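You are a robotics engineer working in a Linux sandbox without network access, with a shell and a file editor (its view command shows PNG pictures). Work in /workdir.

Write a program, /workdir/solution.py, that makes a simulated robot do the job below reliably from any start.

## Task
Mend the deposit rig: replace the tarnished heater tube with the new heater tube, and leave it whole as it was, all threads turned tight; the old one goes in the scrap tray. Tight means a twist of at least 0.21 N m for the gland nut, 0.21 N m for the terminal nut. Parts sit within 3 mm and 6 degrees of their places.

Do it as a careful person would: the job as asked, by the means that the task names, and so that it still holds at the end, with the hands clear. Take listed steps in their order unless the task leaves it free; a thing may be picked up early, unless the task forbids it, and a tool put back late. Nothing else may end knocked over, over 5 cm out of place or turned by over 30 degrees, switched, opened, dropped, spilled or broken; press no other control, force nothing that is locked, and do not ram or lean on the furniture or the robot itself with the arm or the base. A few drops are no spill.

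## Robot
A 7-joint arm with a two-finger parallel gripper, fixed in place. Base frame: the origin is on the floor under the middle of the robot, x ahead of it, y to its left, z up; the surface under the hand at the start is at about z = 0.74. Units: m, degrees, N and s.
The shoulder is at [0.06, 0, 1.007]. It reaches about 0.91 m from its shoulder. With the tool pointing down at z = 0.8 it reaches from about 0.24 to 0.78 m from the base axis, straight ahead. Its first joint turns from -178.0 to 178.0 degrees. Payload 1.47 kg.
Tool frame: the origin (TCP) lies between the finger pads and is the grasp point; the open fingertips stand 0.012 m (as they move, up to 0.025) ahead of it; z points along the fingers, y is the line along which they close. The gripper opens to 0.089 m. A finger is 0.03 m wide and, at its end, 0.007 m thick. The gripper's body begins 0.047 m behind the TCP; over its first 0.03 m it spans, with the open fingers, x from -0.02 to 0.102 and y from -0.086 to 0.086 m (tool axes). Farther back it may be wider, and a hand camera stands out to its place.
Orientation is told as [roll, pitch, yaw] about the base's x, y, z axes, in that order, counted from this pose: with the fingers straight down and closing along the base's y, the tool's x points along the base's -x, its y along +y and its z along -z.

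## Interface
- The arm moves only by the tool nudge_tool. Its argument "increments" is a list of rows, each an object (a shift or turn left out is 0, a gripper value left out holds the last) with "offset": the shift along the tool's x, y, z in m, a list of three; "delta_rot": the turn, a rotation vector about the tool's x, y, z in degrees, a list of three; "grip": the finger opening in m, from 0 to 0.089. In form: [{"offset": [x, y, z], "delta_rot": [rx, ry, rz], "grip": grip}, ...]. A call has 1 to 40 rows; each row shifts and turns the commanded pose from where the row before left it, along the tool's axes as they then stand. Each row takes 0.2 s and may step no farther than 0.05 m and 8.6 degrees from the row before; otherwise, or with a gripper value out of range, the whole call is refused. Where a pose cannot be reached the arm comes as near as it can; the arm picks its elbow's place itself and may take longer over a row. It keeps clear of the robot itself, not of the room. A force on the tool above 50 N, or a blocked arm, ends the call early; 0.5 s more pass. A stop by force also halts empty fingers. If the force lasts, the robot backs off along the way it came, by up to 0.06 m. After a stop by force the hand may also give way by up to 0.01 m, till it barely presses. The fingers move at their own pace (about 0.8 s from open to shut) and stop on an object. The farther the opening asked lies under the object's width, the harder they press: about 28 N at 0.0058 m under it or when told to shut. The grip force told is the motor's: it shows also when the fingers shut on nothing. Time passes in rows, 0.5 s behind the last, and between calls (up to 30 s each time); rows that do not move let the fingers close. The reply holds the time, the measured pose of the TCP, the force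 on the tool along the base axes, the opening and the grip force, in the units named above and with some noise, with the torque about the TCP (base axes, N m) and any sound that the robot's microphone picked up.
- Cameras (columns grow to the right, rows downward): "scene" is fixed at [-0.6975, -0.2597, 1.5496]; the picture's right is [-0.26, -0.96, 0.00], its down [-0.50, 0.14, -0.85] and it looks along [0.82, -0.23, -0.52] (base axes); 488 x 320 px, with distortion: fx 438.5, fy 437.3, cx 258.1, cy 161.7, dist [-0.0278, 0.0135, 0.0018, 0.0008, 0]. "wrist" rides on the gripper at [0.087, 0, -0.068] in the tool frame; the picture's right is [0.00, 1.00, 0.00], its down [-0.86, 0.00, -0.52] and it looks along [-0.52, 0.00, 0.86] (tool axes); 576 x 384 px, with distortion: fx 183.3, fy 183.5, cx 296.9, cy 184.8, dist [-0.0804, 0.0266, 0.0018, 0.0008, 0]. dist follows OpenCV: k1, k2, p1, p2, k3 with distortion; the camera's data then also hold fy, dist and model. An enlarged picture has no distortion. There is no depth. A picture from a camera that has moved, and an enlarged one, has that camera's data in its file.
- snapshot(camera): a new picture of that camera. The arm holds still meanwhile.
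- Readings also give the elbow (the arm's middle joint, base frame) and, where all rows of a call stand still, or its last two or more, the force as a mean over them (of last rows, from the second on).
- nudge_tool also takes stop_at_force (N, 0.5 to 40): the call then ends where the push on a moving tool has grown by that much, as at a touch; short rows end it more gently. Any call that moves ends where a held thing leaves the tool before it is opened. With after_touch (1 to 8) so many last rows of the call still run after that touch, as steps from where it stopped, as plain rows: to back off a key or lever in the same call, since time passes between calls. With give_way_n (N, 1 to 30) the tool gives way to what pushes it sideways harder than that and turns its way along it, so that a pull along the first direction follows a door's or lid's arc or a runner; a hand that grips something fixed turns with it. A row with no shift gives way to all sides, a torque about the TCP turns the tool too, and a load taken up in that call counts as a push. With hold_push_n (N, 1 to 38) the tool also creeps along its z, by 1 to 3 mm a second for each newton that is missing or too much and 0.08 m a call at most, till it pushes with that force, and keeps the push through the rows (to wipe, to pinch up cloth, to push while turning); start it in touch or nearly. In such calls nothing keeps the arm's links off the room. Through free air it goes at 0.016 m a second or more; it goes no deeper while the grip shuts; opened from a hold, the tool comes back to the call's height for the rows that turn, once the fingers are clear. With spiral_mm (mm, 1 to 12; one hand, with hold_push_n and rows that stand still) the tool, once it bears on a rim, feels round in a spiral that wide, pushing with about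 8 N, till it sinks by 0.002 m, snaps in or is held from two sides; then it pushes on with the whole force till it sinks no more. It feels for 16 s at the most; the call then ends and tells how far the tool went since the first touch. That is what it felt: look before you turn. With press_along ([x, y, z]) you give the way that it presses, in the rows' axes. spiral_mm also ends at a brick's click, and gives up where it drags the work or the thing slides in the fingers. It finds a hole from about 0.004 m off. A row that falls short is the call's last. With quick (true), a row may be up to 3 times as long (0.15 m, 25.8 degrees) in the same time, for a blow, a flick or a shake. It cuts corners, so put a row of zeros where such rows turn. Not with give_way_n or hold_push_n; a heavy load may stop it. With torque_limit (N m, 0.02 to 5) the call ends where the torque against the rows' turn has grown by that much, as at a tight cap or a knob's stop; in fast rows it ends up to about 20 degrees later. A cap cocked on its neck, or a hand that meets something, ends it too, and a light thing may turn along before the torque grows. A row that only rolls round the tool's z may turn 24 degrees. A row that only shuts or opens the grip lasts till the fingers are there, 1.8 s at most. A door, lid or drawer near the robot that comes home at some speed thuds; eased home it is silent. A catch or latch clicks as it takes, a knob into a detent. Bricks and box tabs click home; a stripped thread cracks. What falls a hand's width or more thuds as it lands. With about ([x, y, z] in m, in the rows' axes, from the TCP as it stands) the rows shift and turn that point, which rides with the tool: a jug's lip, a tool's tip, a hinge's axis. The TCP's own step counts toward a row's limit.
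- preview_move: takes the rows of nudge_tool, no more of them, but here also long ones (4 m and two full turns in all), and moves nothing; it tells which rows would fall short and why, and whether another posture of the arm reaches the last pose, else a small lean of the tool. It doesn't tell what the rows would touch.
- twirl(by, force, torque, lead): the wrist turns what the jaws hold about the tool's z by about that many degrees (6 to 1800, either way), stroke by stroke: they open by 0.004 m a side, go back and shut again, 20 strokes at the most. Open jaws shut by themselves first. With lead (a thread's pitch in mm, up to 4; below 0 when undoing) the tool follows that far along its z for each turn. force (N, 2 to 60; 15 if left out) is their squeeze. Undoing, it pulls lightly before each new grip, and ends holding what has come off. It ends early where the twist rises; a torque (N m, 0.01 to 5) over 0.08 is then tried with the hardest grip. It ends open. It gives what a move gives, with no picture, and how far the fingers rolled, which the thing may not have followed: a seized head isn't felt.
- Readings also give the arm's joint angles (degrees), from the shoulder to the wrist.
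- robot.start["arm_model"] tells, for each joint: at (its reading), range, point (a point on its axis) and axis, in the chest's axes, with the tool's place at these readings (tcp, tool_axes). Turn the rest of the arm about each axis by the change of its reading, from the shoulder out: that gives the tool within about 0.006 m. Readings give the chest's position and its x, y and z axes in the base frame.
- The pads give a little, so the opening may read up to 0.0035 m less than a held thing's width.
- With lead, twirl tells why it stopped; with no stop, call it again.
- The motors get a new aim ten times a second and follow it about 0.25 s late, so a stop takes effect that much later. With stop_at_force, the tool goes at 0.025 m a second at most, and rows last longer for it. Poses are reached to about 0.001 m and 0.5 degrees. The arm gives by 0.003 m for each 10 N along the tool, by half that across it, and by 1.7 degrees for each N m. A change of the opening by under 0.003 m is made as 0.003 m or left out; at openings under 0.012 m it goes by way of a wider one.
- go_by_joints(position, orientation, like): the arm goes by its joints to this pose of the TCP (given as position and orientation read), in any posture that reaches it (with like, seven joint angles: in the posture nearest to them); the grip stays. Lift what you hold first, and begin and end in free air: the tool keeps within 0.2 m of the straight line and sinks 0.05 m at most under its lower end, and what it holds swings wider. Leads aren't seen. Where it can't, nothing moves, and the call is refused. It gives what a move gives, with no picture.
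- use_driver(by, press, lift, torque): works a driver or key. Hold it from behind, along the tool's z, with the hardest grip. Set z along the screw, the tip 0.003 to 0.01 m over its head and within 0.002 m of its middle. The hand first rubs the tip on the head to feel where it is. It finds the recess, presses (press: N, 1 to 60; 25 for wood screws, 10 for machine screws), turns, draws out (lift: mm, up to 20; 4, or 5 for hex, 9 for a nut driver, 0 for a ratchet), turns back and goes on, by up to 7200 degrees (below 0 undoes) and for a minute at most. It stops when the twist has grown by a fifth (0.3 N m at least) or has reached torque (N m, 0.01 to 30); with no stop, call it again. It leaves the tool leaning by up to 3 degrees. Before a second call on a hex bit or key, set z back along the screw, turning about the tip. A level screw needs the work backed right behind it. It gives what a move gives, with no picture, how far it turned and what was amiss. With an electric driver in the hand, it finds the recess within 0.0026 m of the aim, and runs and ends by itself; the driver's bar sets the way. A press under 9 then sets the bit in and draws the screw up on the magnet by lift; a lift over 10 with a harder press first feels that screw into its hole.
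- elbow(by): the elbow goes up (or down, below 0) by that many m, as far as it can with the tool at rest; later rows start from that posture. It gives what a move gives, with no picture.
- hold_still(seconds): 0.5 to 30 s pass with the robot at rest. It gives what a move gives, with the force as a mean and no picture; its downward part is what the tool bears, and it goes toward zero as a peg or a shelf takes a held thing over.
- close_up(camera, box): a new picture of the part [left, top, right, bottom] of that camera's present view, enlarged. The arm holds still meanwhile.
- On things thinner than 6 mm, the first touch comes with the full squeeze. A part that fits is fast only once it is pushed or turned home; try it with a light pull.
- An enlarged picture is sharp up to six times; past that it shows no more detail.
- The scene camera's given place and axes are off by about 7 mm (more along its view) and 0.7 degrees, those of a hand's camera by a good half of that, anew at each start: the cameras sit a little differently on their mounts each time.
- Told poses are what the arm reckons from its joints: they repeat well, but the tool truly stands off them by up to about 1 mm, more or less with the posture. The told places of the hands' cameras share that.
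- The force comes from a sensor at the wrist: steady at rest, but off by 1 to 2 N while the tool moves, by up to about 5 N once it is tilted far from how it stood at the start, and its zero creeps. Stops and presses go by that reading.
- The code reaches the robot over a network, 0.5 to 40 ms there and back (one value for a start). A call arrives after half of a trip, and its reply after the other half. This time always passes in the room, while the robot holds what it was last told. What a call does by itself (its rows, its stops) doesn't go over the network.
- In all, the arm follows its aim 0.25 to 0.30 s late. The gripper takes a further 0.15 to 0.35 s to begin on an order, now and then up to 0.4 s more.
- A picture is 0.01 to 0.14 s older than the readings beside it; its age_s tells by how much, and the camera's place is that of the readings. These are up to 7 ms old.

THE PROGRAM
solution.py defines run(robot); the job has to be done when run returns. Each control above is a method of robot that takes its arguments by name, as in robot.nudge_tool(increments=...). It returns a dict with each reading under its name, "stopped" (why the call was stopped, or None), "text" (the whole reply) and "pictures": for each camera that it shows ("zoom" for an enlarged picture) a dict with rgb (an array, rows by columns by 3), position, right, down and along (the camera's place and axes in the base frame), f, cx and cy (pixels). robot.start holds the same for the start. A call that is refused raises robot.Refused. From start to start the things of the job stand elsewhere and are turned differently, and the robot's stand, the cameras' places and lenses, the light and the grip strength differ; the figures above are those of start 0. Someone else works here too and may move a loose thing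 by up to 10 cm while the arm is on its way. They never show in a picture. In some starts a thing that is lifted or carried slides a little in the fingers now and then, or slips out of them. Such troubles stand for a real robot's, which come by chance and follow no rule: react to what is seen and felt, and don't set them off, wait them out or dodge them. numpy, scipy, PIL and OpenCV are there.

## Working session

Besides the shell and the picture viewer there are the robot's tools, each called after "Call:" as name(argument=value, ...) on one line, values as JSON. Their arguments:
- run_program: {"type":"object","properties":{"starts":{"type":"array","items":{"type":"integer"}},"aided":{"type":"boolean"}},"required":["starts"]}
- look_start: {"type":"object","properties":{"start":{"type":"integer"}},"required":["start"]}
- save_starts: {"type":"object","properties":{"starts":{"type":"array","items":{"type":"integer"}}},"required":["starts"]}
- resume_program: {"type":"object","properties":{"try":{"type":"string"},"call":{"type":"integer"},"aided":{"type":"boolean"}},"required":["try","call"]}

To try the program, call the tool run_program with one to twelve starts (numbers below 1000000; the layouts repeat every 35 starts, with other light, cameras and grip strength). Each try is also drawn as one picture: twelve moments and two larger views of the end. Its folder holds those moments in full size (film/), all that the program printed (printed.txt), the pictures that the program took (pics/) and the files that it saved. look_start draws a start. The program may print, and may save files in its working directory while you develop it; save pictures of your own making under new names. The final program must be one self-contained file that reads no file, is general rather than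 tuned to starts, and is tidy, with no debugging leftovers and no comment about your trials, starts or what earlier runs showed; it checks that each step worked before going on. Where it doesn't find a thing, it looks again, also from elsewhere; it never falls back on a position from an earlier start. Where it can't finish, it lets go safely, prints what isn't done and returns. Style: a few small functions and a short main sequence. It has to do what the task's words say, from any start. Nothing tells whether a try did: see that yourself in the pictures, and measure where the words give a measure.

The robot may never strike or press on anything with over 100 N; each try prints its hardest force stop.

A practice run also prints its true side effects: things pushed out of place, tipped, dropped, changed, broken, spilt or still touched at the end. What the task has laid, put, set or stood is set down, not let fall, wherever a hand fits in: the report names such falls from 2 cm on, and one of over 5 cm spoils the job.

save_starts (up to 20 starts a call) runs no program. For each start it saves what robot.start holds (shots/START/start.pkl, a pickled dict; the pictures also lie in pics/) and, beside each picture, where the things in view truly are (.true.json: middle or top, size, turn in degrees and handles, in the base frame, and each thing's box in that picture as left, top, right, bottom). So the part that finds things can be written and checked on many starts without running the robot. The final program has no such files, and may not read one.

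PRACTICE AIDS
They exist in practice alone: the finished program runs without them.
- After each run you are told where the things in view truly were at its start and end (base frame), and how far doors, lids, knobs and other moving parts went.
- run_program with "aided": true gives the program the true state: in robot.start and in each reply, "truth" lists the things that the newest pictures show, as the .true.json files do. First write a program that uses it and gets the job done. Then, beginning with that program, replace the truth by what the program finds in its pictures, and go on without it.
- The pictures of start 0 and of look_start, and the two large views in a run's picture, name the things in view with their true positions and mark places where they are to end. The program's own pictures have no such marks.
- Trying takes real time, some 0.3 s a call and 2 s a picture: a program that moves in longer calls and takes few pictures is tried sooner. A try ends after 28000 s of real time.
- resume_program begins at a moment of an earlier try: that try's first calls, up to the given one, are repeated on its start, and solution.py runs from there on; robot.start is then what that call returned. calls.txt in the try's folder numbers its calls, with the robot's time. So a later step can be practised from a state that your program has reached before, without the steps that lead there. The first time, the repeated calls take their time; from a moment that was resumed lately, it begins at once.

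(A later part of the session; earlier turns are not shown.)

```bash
    def part(self, part):
        """Finds a part that may have been moved or may have fallen."""
        last = part.middle()
        spots = [self.bench.at(*spot) for spot in ((-0.12, -0.1), (0.03, -0.25), (-0.08, 0.15), (0.12, 0))]
        if not ((self.on_rig(part) if part.raised() else self.lies_near(part, last, 0.02))
                or self.lies_round(part, last) or self.on_rig(part)
                or any(self.lies_round(part, spot) for spot in spots)):
            raise Trouble(f'the {part.name} was not found')


# ---------------------------------------------------------------- the job

class Job:
    def __init__(self, robot):
        self.arm = Arm(robot)
        self.camera = HandCamera(self.arm)
        self.bench = Bench()
        self.hand = Hand(self.arm, self.camera)
        self.find = Finder(self.arm, self.camera, self.bench)

    # ------------------------------------------------------------ taking and setting down

    def unscrew(self, part):
        self.hand.reach_for(part, part.place + part.hold * UP, hand(self.bench.yaw))
        if 'come off' not in self.arm.twirl(by=-1500, lead=-part.pitch):
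            raise Trouble(f'the {part.name} has not come off its thread')
        part.place = at_height(part.place, self.arm.tcp[2] - part.hold)
        self.hand.note(part)

    def tighten(self, part):
        self.hand.reach_for(part, at_height(part.home, part.place[2] + part.hold), hand(self.bench.yaw))
        if 'torque asked for' not in self.arm.twirl(by=1800, lead=part.pitch, torque=0.3):
            raise Trouble(f'the {part.name} has not come tight')

    def take_from_rig(self, part):
        if part.pitch and part.place[2] < part.rest + 0.003:
            self.unscrew(part)
        elif part is self.bench.old:
            axes = hand(self.bench.side_for(LAYING), LAYING)
            self.hand.take(part, part.place + part.waist * UP - 0.018 * axes[:, 2], axes)
        else:
            self.hand.take(part, part.place + part.hold * UP, hand(self.bench.yaw))
        self.hand.lift(RIG_TOP + 0.007)

    def take_from_holder(self, tube):
        """Takes the tube with the hand as upright as the arm's reach allows."""
        tcp = tube.place + tube.hold * UP
        leans = [hand(bearing(tcp), lean) for lean in range(0, -31, -3)]
        self.hand.take(tube, tcp, min(leans, key=lambda axes: max(0, overreach(tcp + 0.055 * UP, axes))))
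        self.hand.lift(HOLDER_TOP + 0.012)

    def grips(self, part):
        """The ways to take a part from the table, as (cost, part's pose, side, lean, fingertips' height)."""
        bench, top = self.bench, part.axes[:, 2]
        if part.shape is TUBE:
            for axes in (part.axes, part.axes @ turn('y', 180)):
                for lean in (LAYING - 90, -15):
                    yield lean, part.lying(bench.on_floor(part.middle()), axes), heading(-axes[:, 2]), lean, -0.001
            return
        if part.shape is BAR or abs(top[2]) < 0.7:
            sides = heading(part.axes[:, 0] if part.shape is BAR else top) + np.array([0, 180])
        else:
            sides = bench.yaw + np.arange(-90, 270, 15)
        for side in sides:
            tilt = np.degrees(np.arctan2(top @ towards(side), top[2]))
            for lean in (0, TURNING, 30, -15, -30, -45):
                gap = 0.0045 if part is bench.bush and top[2] > 0.7 else 0.0015
                yield abs(best_tilt(lean - tilt)) + abs(lean), (part.place, part.axes), side, lean, gap

    def take_from_table(self, part):
        """Takes a part by the grip that has room and lets it be stood up soonest."""
        bench, plans = self.bench, []
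        for cost, (place, part_axes), side, lean, gap in self.grips(part):
            axes, floor = hand(side, lean), bench.on_floor(part.middle())[2]
            tips = at_height(place + part.waist * part_axes[:, 2], floor + gap + 0.015 * abs(axes[2, 0]))
            tcp = tips - FINGERTIPS * axes[:, 2]
            cost += abs(wrap(side - bench.yaw + 90)) / 20 + bench.awkwardness(part, tcp, axes)
            plans.append((cost, place, part_axes, tcp, axes))
        cost, part.place, part.axes, tcp, axes = min(plans, key=lambda plan: plan[0])  # DEV
        log('      grip', round(cost), 'side', round(wrap(camera_side(axes) - bench.yaw)), 'lean', round(np.degrees(np.arcsin(-axes[2, 0]))), 'awkward', round(bench.awkwardness(part, tcp, axes)))  # DEV
        _, part.place, part.axes, tcp, axes = min(plans, key=lambda plan: plan[0])
        self.hand.take(part, tcp, axes)
        self.hand.lift(self.hand.pose()[0][2] + 0.02)

    def set_down(self):
        """Sets the held part on a free spot, as nearly upright as the hand can turn it."""
        bench, held = self.bench, self.hand
        tilt, plans = best_tilt(held.lean_for(0)), []
        for rank, spot in enumerate(bench.free_spots(held.part)):
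            for side in bench.yaw + np.array([-90, -45, 0, 45, 90]):
                foot, axes = held.laying(spot, side, tilt)
                cost = rank + (side - bench.yaw) / 100 + bench.awkwardness(held.part, foot - axes @ held.offset, axes)
                plans.append((cost, spot, side))
        if not plans:
            raise Trouble('there is no room on the table')
        _, spot, side = min(plans, key=lambda plan: plan[0])
        foot, axes = held.laying(spot, side, tilt)
        held.carry(foot + 0.035 * UP, axes)
        held.measure()
        held.lower(*held.laying(spot, side, tilt))
        held.let_go()

    def fetch(self, part):
        """Ends with the part in the hand, ready to be put on, after standing it up if it has toppled."""
        for _ in range(6):
            if part.raised():
                return self.take_from_rig(part)
            self.take_from_table(part)
            if part.shape is TUBE or abs(self.hand.lean_for(0)) < 10:
                return
            self.set_down()
            self.find.part(part)
        raise Trouble(f'the {part.name} could not be stood up')

    def put_on(self, mouth, seat):
        """Lowers the held part past the mouth, where it enters, towards its seat, and leaves it where it rests."""
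        held, part = self.hand, self.hand.part
        side = self.bench.side_for(held.lean_for(0))
        held.carry(mouth + 0.018 * UP, hand(side, held.lean_for(0)))
        if not held.measure():
            raise Trouble(f'the {part.name} is not seen in the fingers')
        axes = hand(side, held.lean_for(0))
        mouth = mouth + AIM_OFF  # DEV
        held.bring(mouth + 0.004 * UP, axes)
        for _ in range(4):
            foot = held.pose()[0]
            held.lower(seat if foot[2] < mouth[2] - 0.005 else at_height(foot, seat[2]), axes)
            if held.pose()[0][2] < part.rest:
                return held.let_go()
            self.arm.feel()
        raise Trouble(f'the {part.name} does not go on')

    def lay_in_tray(self):
        bench, held = self.bench, self.hand
        self.find.tray(held.lean_for(-90))
        foot, axes = held.laying(at_height(bench.tray.place, TRAY_FLOOR), heading(bench.tray.axes[:, 0]), -90)
        held.bring(foot + 0.1 * UP, axes)
        held.bring(foot + 0.035 * UP, axes)
        held.lower(foot, axes)
        held.let_go()

    def in_tray(self, tube):
        self.find.part(tube)
        if tube.raised():
            return False
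        self.find.tray()
        return all(self.bench.over_tray(tube.middle() + k * tube.axes[:, 2]) for k in (-0.07, 0.07))

    def free_hand(self):
        """After a mishap: puts away what is still held, or notes that it is lost, and brings the hand up."""
        arm, bench, part = self.arm, self.bench, self.hand.part
        arm.rest()
        self.camera.overview()  # DEV
        if self.hand.holds():
            self.hand.lift(self.hand.pose()[0][2] + 0.005 if apart(arm.tcp, bench.at(0.03, 0)) > 0.06 else RIG_TOP + 0.007)
            if part.shape is TUBE and abs(self.hand.lean_for(0)) < 45:
                socket = min(bench.sockets(), key=lambda socket: apart(socket, SHOULDER))
                self.put_on(at_height(socket, HOLDER_TOP), socket)
            else:
                self.set_down()
        elif part:
            part.place, part.axes = part.lying(bench.on_floor(arm.tcp), turn('y', 90))
            self.hand.part = None
        arm.grip(min(arm.width + 0.016, 0.06))
        arm.go(at_height(arm.aim, max(arm.aim[2], TRAVEL)))

    # ------------------------------------------------------------ the steps

    def survey(self):
        if self.bench.bore is None:
            self.find.rig()
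        self.find.tray()
        if not self.find.holder():
            raise Trouble('the new tube was not found')

    def take_off(self, part):
        bench = self.bench
        self.find.part(part)
        if part.pitch and part.seated():
            part.home = at_height(part.place, part.seat)
            bench.set_rig(bench.nut.home, bench.gland.home)
        if part.raised():
            self.take_from_rig(part)
            self.set_down()

    def scrap_old_tube(self):
        tube = self.bench.old
        if not self.in_tray(tube):
            self.fetch(tube)
            self.lay_in_tray()
            if not self.in_tray(tube):
                raise Trouble('the tarnished tube is not in the tray')

    def fit_new_tube(self):
        tube = self.bench.new
        if self.find.holder():
            self.take_from_holder(tube)
        else:
            self.find.part(tube)
            if tube.seated():
                return
            self.fetch(tube)
        self.put_on(at_height(tube.home, NECK_TOP), tube.home)
        if not (self.find.on_rig(tube) and tube.seated()):
            raise Trouble('the new tube is not seated')

    def put_back(self, part):
        self.find.part(part)
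        if not part.seated():
            self.fetch(part)
            self.put_on(at_height(self.bench.new.place if part is self.bench.bush else part.home, RIG_TOP), part.home)
        if part.pitch:
            self.tighten(part)
        if not (self.find.on_rig(part) and part.seated()):
            raise Trouble(f'the {part.name} is not seated')


AIM_OFF = np.zeros(3)  # DEV
def steps(job):
    bench = job.bench
    parts = [bench.nut, bench.bar, bench.gland, bench.bush]
    return ([('find the rig, the tray and the new tube', job.survey)]
            + [(f'take off the {part.name}', partial(job.take_off, part)) for part in parts]
            + [('put the tarnished tube in the scrap tray', job.scrap_old_tube), ('fit the new tube', job.fit_new_tube)]
            + [(f'put back the {part.name}', partial(job.put_back, part)) for part in reversed(parts)])


def attempt(job, step):
    """Tries a step a few times; True once it has worked."""
    for again in range(TRIES):
        try:
            if again:
                job.free_hand()
            step()
            return True
        except (Trouble, job.arm.robot.Refused) as trouble:
            print(f'Mishap: {trouble}.')
            log('TROUBLE', trouble)  # DEV
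        finally:  # DEV
            dump()  # DEV
    return False


def run(robot):
    robot = Counted(robot)  # DEV
    job = Job(robot)
    first = resume(job)  # DEV
    todo = steps(job)
    for done, (name, step) in enumerate(todo):
        if done < first: continue  # DEV
        save(job, done, name)  # DEV
        if not attempt(job, step):
            print('Not done:', '; '.join(name for name, _ in todo[done:]))
            break
    else:
        print('The rig is mended.')
    with suppress(Trouble, robot.Refused):
        job.free_hand()
E
sed -i 's/^LEVEL = np.eye(3)/LEVEL = np.eye(3)\nTRIES = 5                                   # of each step/' dev/p1_motion.py
python dev/build.py dev; cat > dev/t8.py <<'E'
from off import *
import time
class A: pass
for run in ['025_start%d'%k for k in range(35,47)]:
    L=load(run); V=[view(s,np.zeros(6)) for s in L[2:8]]
    cam=S.HandCamera.__new__(S.HandCamera); cam.error=np.zeros(6)
    post=S.at_height(L[1]['fits'][-1]['p'],.9); t=time.time()
    try: p=cam.calibrate(V,S.NUT,post)
    except S.Trouble as e: p=None
    print(run,open('log.txt').read().splitlines()[-1][:260],round(time.time()-t,1),L[2]['truth']['terminal nut']['centre'])
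for run in (38,40,41,43):
    s=load(f'025_start{run}')[-1]; t=time.time(); view(s).streaks(.743,.161); print(open('log.txt').read().splitlines()[-1],s['truth']['new heater tube']['centre'],round(time.time()-t,1))
E
cd dev && python t8.py
```

```text
025_start35 calibrate [-0.6543, 2.746, -6.5181, 1.1462, 1.5803, 1.1502, 370.1161, -564.9986] [0.77, 0.75, 0.79, 0.79, 0.78, 0.76] [0.2, -0.0, -0.4, 0.2, 0.1, 0.0, -0.1, -0.0, 0.2, -0.2, -0.1, 0.1, -0.1, 0.1, 0.0, 0.0, -0.0, -0.0] 19.4 [0.37, -0.565, 0.908]
025_start36 calibrate [0.3028, 3.4902, -2.1078, 0.2878, -7.2991, -3.5692, 385.9122, 555.0901] [0.77, 0.75, 0.8, 0.78, 0.8, 0.78] [0.1, -0.1, -0.3, -0.1, 0.0, -0.3, 0.0, 0.1, 0.4, 0.1, 0.1, 0.4, -0.1, -0.2, 0.2, -0.0, 0.1, -0.3] 19.9 [0.385, 0.555, 0.908]
025_start37 calibrate [-0.4438, 0.3312, 1.8032, -1.3519, -2.0996, -1.0862, 564.7671, -330.7595] [0.75, 0.77, 0.8, 0.81, 0.82, 0.81] [-0.1, -0.1, 0.1, -0.1, -0.1, -0.9, 0.1, 0.1, 0.2, 0.0, 0.1, 0.1, 0.0, 0.1, 0.1, -0.0, -0.1, -0.1] 20.8 [0.565, -0.33, 0.908]
025_start38 calibrate [1.9349, -1.1314, -2.6273, -4.5065, -1.259, -1.1767, 664.7195, 69.6785] [0.75, 0.77, 0.8, 0.78, 0.8, 0.79] [-0.3, -0.3, -0.2, 0.1, -0.2, -0.1, 0.2, 0.2, 0.0, -0.0, 0.0, 0.1, 0.1, 0.0, 0.1, -0.1, 0.3, 0.1] 19.7 [0.665, 0.07, 0.908]
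025_start39 calibrate [0.4585, 2.3172, -7.0893, -4.5238, -2.6098, -1.6654, 664.9866, 70.6587] [0.75, 0.77, 0.82, 0.77, 0.8, 0.79] [-0.0, -0.0, -0.3, -0.1, -0.0, -0.2, 0.2, 0.0, 0.2, -0.1, -0.1, 0.1, -0.0, -0.0, 0.2, 0.0, 0.1, -0.1] 20.2 [0.665, 0.07, 0.908]
025_start40 calibrate [-3.7093, -0.2516, -3.8324, 0.2803, 3.8341, 3.048, 420.3056, 519.7473] [0.77, 0.77, 0.81, 0.79, 0.8, 0.78] [-0.3, -0.1, -0.7, 0.3, -0.1, 0.2, -0.1, 0.1, 0.1, 0.1, -0.0, 0.2, -0.0, 0.2, -0.0, 0.0, -0.0, -0.1] 20.9 [0.421, 0.52, 0.908]
025_start41 calibrate [0.6056, 0.9915, -0.0021, 0.8617, 0.0116, -0.1589, 519.8055, -420.9309] [0.75, 0.76, 0.81, 0.77, 0.82, 0.8] [-0.1, 0.1, -0.4, -0.1, 0.0, -0.3, 0.1, -0.1, 0.3, 0.0, -0.0, 0.2, 0.1, -0.0, 0.3, -0.0, 0.0, -0.1] 20.7 [0.52, -0.421, 0.908]
025_start42 calibrate [-8.5722, 3.4575, 5.6854, -0.6751, 0.477, 1.5065, 564.9673, 269.6479] [0.78, 0.78, 0.83, 0.8, 0.78, 0.76] [-0.1, -0.0, -0.4, 0.3, 0.0, -0.1, -0.1, -0.1, 0.2, 0.0, -0.1, 0.2, -0.1, 0.0, 0.3, 0.1, 0.2, -0.4] 20.7 [0.565, 0.27, 0.908]
025_start43 calibrate [-0.3373, -1.26, 1.0135, -0.2104, 0.1787, 0.9512, 526.1838, 485.5301] [0.76, 0.78, 0.82, 0.79, 0.8, 0.78] [0.1, 0.1, -0.4, 0.0, 0.3, -0.2, 0.0, -0.2, 0.1, -0.1, -0.3, 0.1, -0.1, -0.1, 0.2, 0.0, 0.1, 0.0] 20.7 [0.527, 0.484, 0.908]
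025_start44 calibrate [0.9301, -2.1962, 1.4037, -1.1584, 3.9425, 1.8946, 565.134, -129.6347] [0.74, 0.75, 0.79, 0.78, 0.8, 0.78] [-0.0, 0.0, -0.3, 0.1, -0.2, -0.2, -0.0, 0.1, 0.1, -0.2, -0.0, 0.2, 0.0, 0.1, 0.4, 0.0, -0.0, -0.1] 20.8 [0.565, -0.13, 0.908]
025_start45 calibrate [-0.0512, -4.2079, -7.7332, -4.9323, -1.4338, -1.4666, 519.5391, -491.4461] [0.75, 0.77, 0.8, 0.77, 0.81, 0.79] [0.0, -0.1, -0.1, -0.2, -0.2, -0.2, 0.1, 0.2, 0.1, 0.0, 0.2, 0.1, -0.0, 0.1, 0.2, 0.1, -0.1, -0.1] 19.8 [0.52, -0.491, 0.908]
025_start46 calibrate [0.4915, -2.0895, 0.9577, 5.544, -0.6425, -0.4904, 616.1933, -279.1291] [0.78, 0.78, 0.8, 0.82, 0.82, 0.81] [-0.1, -0.2, 0.0, 0.1, 0.0, -0.5, -0.0, 0.1, -0.1, 0.1, -0.0, 0.1, -0.0, 0.1, 0.3, -0.1, -0.0, 0.0] 19.9 [0.615, -0.28, 0.908]
      streaks [(0.84, [0.633, 0.022]), (0.59, [0.501, -0.222]), (0.56, [0.701, -0.15]), (0.55, [0.633, -0.072]), (0.53, [0.703, -0.222]), (0.5, [0.571, 0.098])] [0.498, -0.224, 0.743] 0.6
      streaks [(0.82, [0.327, 0.395]), (0.51, [0.433, 0.463]), (0.51, [0.651, 0.345]), (0.48, [0.501, 0.399]), (0.47, [0.465, 0.541]), (0.45, [0.361, 0.445])] [0.329, 0.395, 0.743] 0.5
      streaks [(0.74, [0.406, -0.305]), (0.54, [0.388, -0.611]), (0.5, [0.422, -0.527]), (0.44, [0.448, -0.361]), (0.43, [0.46, -0.431]), (0.4, [0.276, -0.581])] [0.407, -0.302, 0.743] 0.5
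      streaks [(0.74, [0.368, 0.376]), (0.59, [0.716, 0.354]), (0.46, [0.604, 0.354]), (0.45, [0.638, 0.39]), (0.42, [0.47, 0.412]), (0.41, [0.784, 0.236])] [0.369, 0.373, 0.743] 0.5
```

```bash
cd /workdir && wc -l dev/p*.py solution.py && cat dev/build.py && cat dev/p1_motion.py
```

```text
   217 dev/p1_motion.py
   334 dev/p2_vision.py
   595 dev/p3_job.py
    14 dev/pick.py
  1146 solution.py
  2306 total
import sys,re
mode=sys.argv[1] if len(sys.argv)>1 else 'dev'
src=''.join(open(f'/workdir/dev/{n}.py').read() for n in ('p1_motion','p2_vision','p3_job'))
if mode=='final':
    src=''.join(l for l in src.splitlines(True) if not l.rstrip().endswith('# DEV')).replace("def read(self, reply, what=''):","def read(self, reply):")
for extra in sys.argv[2:]: src+=open(extra).read()
open('/workdir/solution.py','w').write(src)
"""Replaces the tarnished heater tube of the deposit rig.

The rig is taken apart (terminal nut, bus bar, gland nut, insulator bush, tube) and put together again in the order
of its leaflet. Parts are measured by fitting their outlines to enlarged pictures of the hand camera.
"""
from collections import namedtuple
from contextlib import suppress
from dataclasses import dataclass
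from functools import partial

import cv2
import numpy as np
from scipy.optimize import least_squares
from scipy.spatial.transform import Rotation
import pickle, time  # DEV
LOG = open('log.txt', 'w')  # DEV
TRUTH, SHOTS = {}, []  # DEV
def log(*a): print(*[np.round(x, 4).tolist() if isinstance(x, (np.ndarray, float)) else x for x in a], file=LOG, flush=True)  # DEV
def keep(view): view.n = len(SHOTS); SHOTS.append(dict(n=view.n, truth=dict(TRUTH), fits=[], **{k: getattr(view, k) for k in ('eye', 'axes', 'focus', 'centre', 'dist', 'tcp', 'tool', 'rgb')}))  # DEV
def note(view, shape, p0, a0, p, a): hasattr(view, 'n') and SHOTS[view.n]['fits'].append(dict(shape=[k for k, v in globals().items() if v is shape], p0=p0, a0=a0, p=p, a=a, score=view.score(shape, p, a), pixels=view.outline(shape, p, a)[1]))  # DEV
def dump(): pickle.dump([dict(s, rgb=cv2.imencode('.jpg', s['rgb'], [1, 97, cv2.IMWRITE_JPEG_SAMPLING_FACTOR, cv2.IMWRITE_JPEG_SAMPLING_FACTOR_444])[1]) for s in SHOTS], open('shots.pkl', 'wb'))  # DEV
class Counted:  # DEV
    def __init__(s, robot): s.r, s.calls, s.start, s.Refused = robot, 0, robot.start, robot.Refused  # DEV
    def __getattr__(s, k):  # DEV
        def call(**kw): s.calls += 1; return getattr(s.r, k)(**kw)  # DEV
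        return call  # DEV
def save(job, done, name):  # DEV
    job.arm.rest(); log('=====', done, name, 'call', job.arm.robot.calls, 't', job.arm.reply['time_s']); b = job.bench  # DEV
    pickle.dump(dict(calls=job.arm.robot.calls, error=job.camera.error, whole=job.camera.whole.__dict__, bench=(b.bore, b.yaw, b.tray and tuple(b.tray), b.holder and tuple(b.holder)), parts=[(p.home, p.place, p.axes) for p in b.parts]), open(f'state{done}.pkl', 'wb'))  # DEV
def restore(job, path):  # DEV
    s = pickle.load(open(path, 'rb')); b = job.bench; job.arm.robot.calls = s['calls']; job.camera.error = s['error']; job.camera.whole.__dict__ = s['whole']  # DEV
    b.bore, b.yaw, b.tray, b.holder = *s['bench'][:2], *[f and Fit(*f) for f in s['bench'][2:]]  # DEV
    for p, v in zip(b.parts, s['parts']): p.home, p.place, p.axes = v  # DEV
def resume(job): return 0  # DEV
def true(name): t = TRUTH.get(name.replace(' tube', ' heater tube') if name.endswith(' tube') else name); return t and [t.get(k) for k in ('centre', 'foot_top_z', 'yaw', 'tilt')]  # DEV

TABLE = 0.74
TRAVEL = 0.985                              # height of the TCP at which a held part clears the rig
FINGERTIPS = 0.025                          # ahead of the TCP, with the fingers nearly shut
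SHOULDER = np.array([0.06, 0.0, 1.007])
UP = np.array([0.0, 0.0, 1.0])
LEVEL = np.eye(3)
TRIES = 5                                   # of each step


class Trouble(Exception):
    """A step has not worked."""


# ---------------------------------------------------------------- geometry

def wrap(angle):
    return (angle + 180) % 360 - 180


def turn(axis, angle):
    return Rotation.from_euler(axis, angle, degrees=True).as_matrix()


def heading(vector):
    return np.degrees(np.arctan2(vector[1], vector[0]))


def bearing(point):
    return heading(point - SHOULDER)


def towards(angle):
    return turn('z', angle)[:, 0]


def at_height(point, z):
    return np.array([point[0], point[1], z])


def apart(a, b):
    return np.hypot(a[0] - b[0], a[1] - b[1])


def hand(side, lean=0.0):
    """Tool axes with the fingers down, the camera on that side and the hand leaning towards the camera."""
    return turn('z', side) @ np.diag([1.0, -1.0, -1.0]) @ turn('y', -lean)


def camera_side(axes):
    return heading(axes[:, 1]) + 90


def overreach(point, axes):
    """How far a pose lies beyond the stretched arm."""
    x, y, z = axes.T @ (SHOULDER - point) + [0, 0, 0.247]
    return np.hypot(np.hypot(x, y) - 0.076, z) - 0.641


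def within_reach(point, axes):
    for _ in range(4):
        point = point - towards(bearing(point)) * max(0.0, overreach(point, axes))
    return point


# ---------------------------------------------------------------- the arm

class Arm:
    """Moves the tool to poses of the base frame.

    `tcp` and `axes` are the measured pose. Rows count from the commanded pose, about which the measured one
    scatters, so that is kept as a running mean in `aim` and `aim_axes`.
    """

    def __init__(self, robot):
        self.robot = robot
        self.restart(robot.start)

    def read(self, reply, what=''):
        self.reply = reply
        self.tcp = np.array(reply['position'])
        self.axes = turn('xyz', reply['orientation']) @ np.diag([-1.0, 1.0, -1.0])
        self.width = reply['grip_width']
        TRUTH.update({t['name']: t for t in reply.get('truth') or []})  # DEV
        extra = [l for l in reply['text'].split('\n') if l.split(':')[0] not in ('time_s', 'position', 'orientation', 'ft_force', 'wrist_torque', 'grip_width', 'grasp_force', 'joint angles', 'elbow', 'chest position', 'chest axes', 'stopped', 'mean force', "joints allow a turn about the tool's z of") and not l.startswith('stopped in row')]  # DEV
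        log('   .', what, 't', reply['time_s'], reply['position'], reply['orientation'], 'F', reply['ft_force'], 'T', reply['wrist_torque'], 'w', reply['grip_width'], reply['grasp_force'], 'q7', reply['joint angles'][6], 'STOP ' + reply['stopped'].split(';')[0] if reply['stopped'] else '', ' | '.join(extra))  # DEV
        return reply

    def restart(self, reply):
        self.read(reply)
        self.aim, self.aim_axes, self.readings = self.tcp, self.axes, 0
        return reply

    def path(self, point, axes, step):
        """Poses up to the given one, turning the way round that the last joint allows."""
        swing = wrap(camera_side(axes) - camera_side(self.aim_axes))
        roll = self.reply['joint angles'][6] + wrap(bearing(point) - bearing(self.aim)) - swing
        if abs(swing) > 20 and abs(roll) > 180:
            swing += 360 * np.sign(roll)
        tilt = Rotation.from_matrix(self.aim_axes.T @ turn('z', -swing) @ axes).as_rotvec()
        angle = abs(swing) + np.degrees(np.linalg.norm(tilt))
        count = int(np.ceil(max(1, np.linalg.norm(point - self.aim) / step, angle / 8)))
        return [(self.aim + (point - self.aim) * k,
                 turn('z', swing * k) @ self.aim_axes @ Rotation.from_rotvec(tilt * k).as_matrix())
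                for k in np.arange(1, count + 1) / count]

    def rows(self, poses):
        starts = [(self.aim, self.aim_axes)] + poses
        return [{'offset': (a.T @ (q - p)).tolist(),
                 'delta_rot': Rotation.from_matrix(a.T @ b).as_rotvec(degrees=True).tolist()}
                for (p, a), (q, b) in zip(starts, poses)]

    def go(self, point, axes=None, step=0.035, touch=None):
        """Moves in a straight line, in free air as far as the arm reaches; False if a touch of `touch` N ends it."""
        poses = self.path(point, self.aim_axes if axes is None else axes, step)
        if not touch:
            poses = [(within_reach(*pose), pose[1]) for pose in poses]
        limit = {'stop_at_force': touch} if touch else {}
        for first in range(0, len(poses), 40):
            leg = poses[first:first + 40]
            reply = self.read(self.robot.nudge_tool(increments=self.rows(leg), **limit))
            end, end_axes = leg[-1]
            if 'out of reach' in reply['text']:
                self.restart(reply)
                raise Trouble('a pose is out of reach')
            if reply['stopped']:
                self.stop_on_line(end, end_axes)
                if 'as was asked' in reply['stopped']:
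                    return False
                raise Trouble('a move was stopped: ' + reply['stopped'].split(';')[0])
            self.aim, self.aim_axes = end, end_axes
            if not touch:
                self.readings = min(self.readings + 1, 10)
                error = Rotation.from_matrix(end_axes.T @ self.axes).as_rotvec()
                self.aim = end + (self.tcp - end) / self.readings
                self.aim_axes = end_axes @ Rotation.from_rotvec(error / self.readings).as_matrix()
        return True

    def stop_on_line(self, end, end_axes):
        way = end - self.aim
        if np.linalg.norm(way) < 1e-4 or np.abs(end_axes - self.aim_axes).max() > 0.02:
            self.restart(self.reply)
        else:
            self.aim = self.aim + way * ((self.tcp - self.aim) @ way) / (way @ way)

    def travel(self, point, axes, height=TRAVEL):
        """Up, across at that height, and down to the pose."""
        if apart(point, self.aim) > 0.02 or np.abs(axes - self.aim_axes).max() > 0.2:
            if self.aim[2] < height - 0.005:
                self.go(at_height(self.aim, height))
            self.go(at_height(point, max(height, point[2])), axes)
        self.go(point, axes)

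    def grip(self, width):
        self.read(self.robot.nudge_tool(increments=[{'grip': width}]))

    def rest(self):
        return self.read(self.robot.hold_still(seconds=0.5))

    def feel(self):
        """Presses down and feels round for the hole that a held part has just missed."""
        self.restart(self.robot.nudge_tool(increments=[{}] * 3, hold_push_n=10, spiral_mm=4,
                                           press_along=(self.aim_axes.T @ -UP).tolist()))

    def twirl(self, **how):
        """Turns a nut until something ends that, and tells what."""
        for _ in range(8):
            stop = self.restart(self.robot.twirl(force=20, **how))['stopped']
            if stop or self.width > 0.06:
                break
        return stop or ''

    def unfold(self, point):
        """Takes an easy posture, with the camera outwards and the last joint in the middle of its range."""
        side = bearing(point)
        point = within_reach(point, hand(side))
        try:
            self.restart(self.robot.go_by_joints(position=point.tolist(), orientation=[0, 0, wrap(side + 180)],
                                                 like=[side, 0, 0, 90, 0, 90, 0]))
        except self.robot.Refused:
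            self.go(point, hand(side))
```

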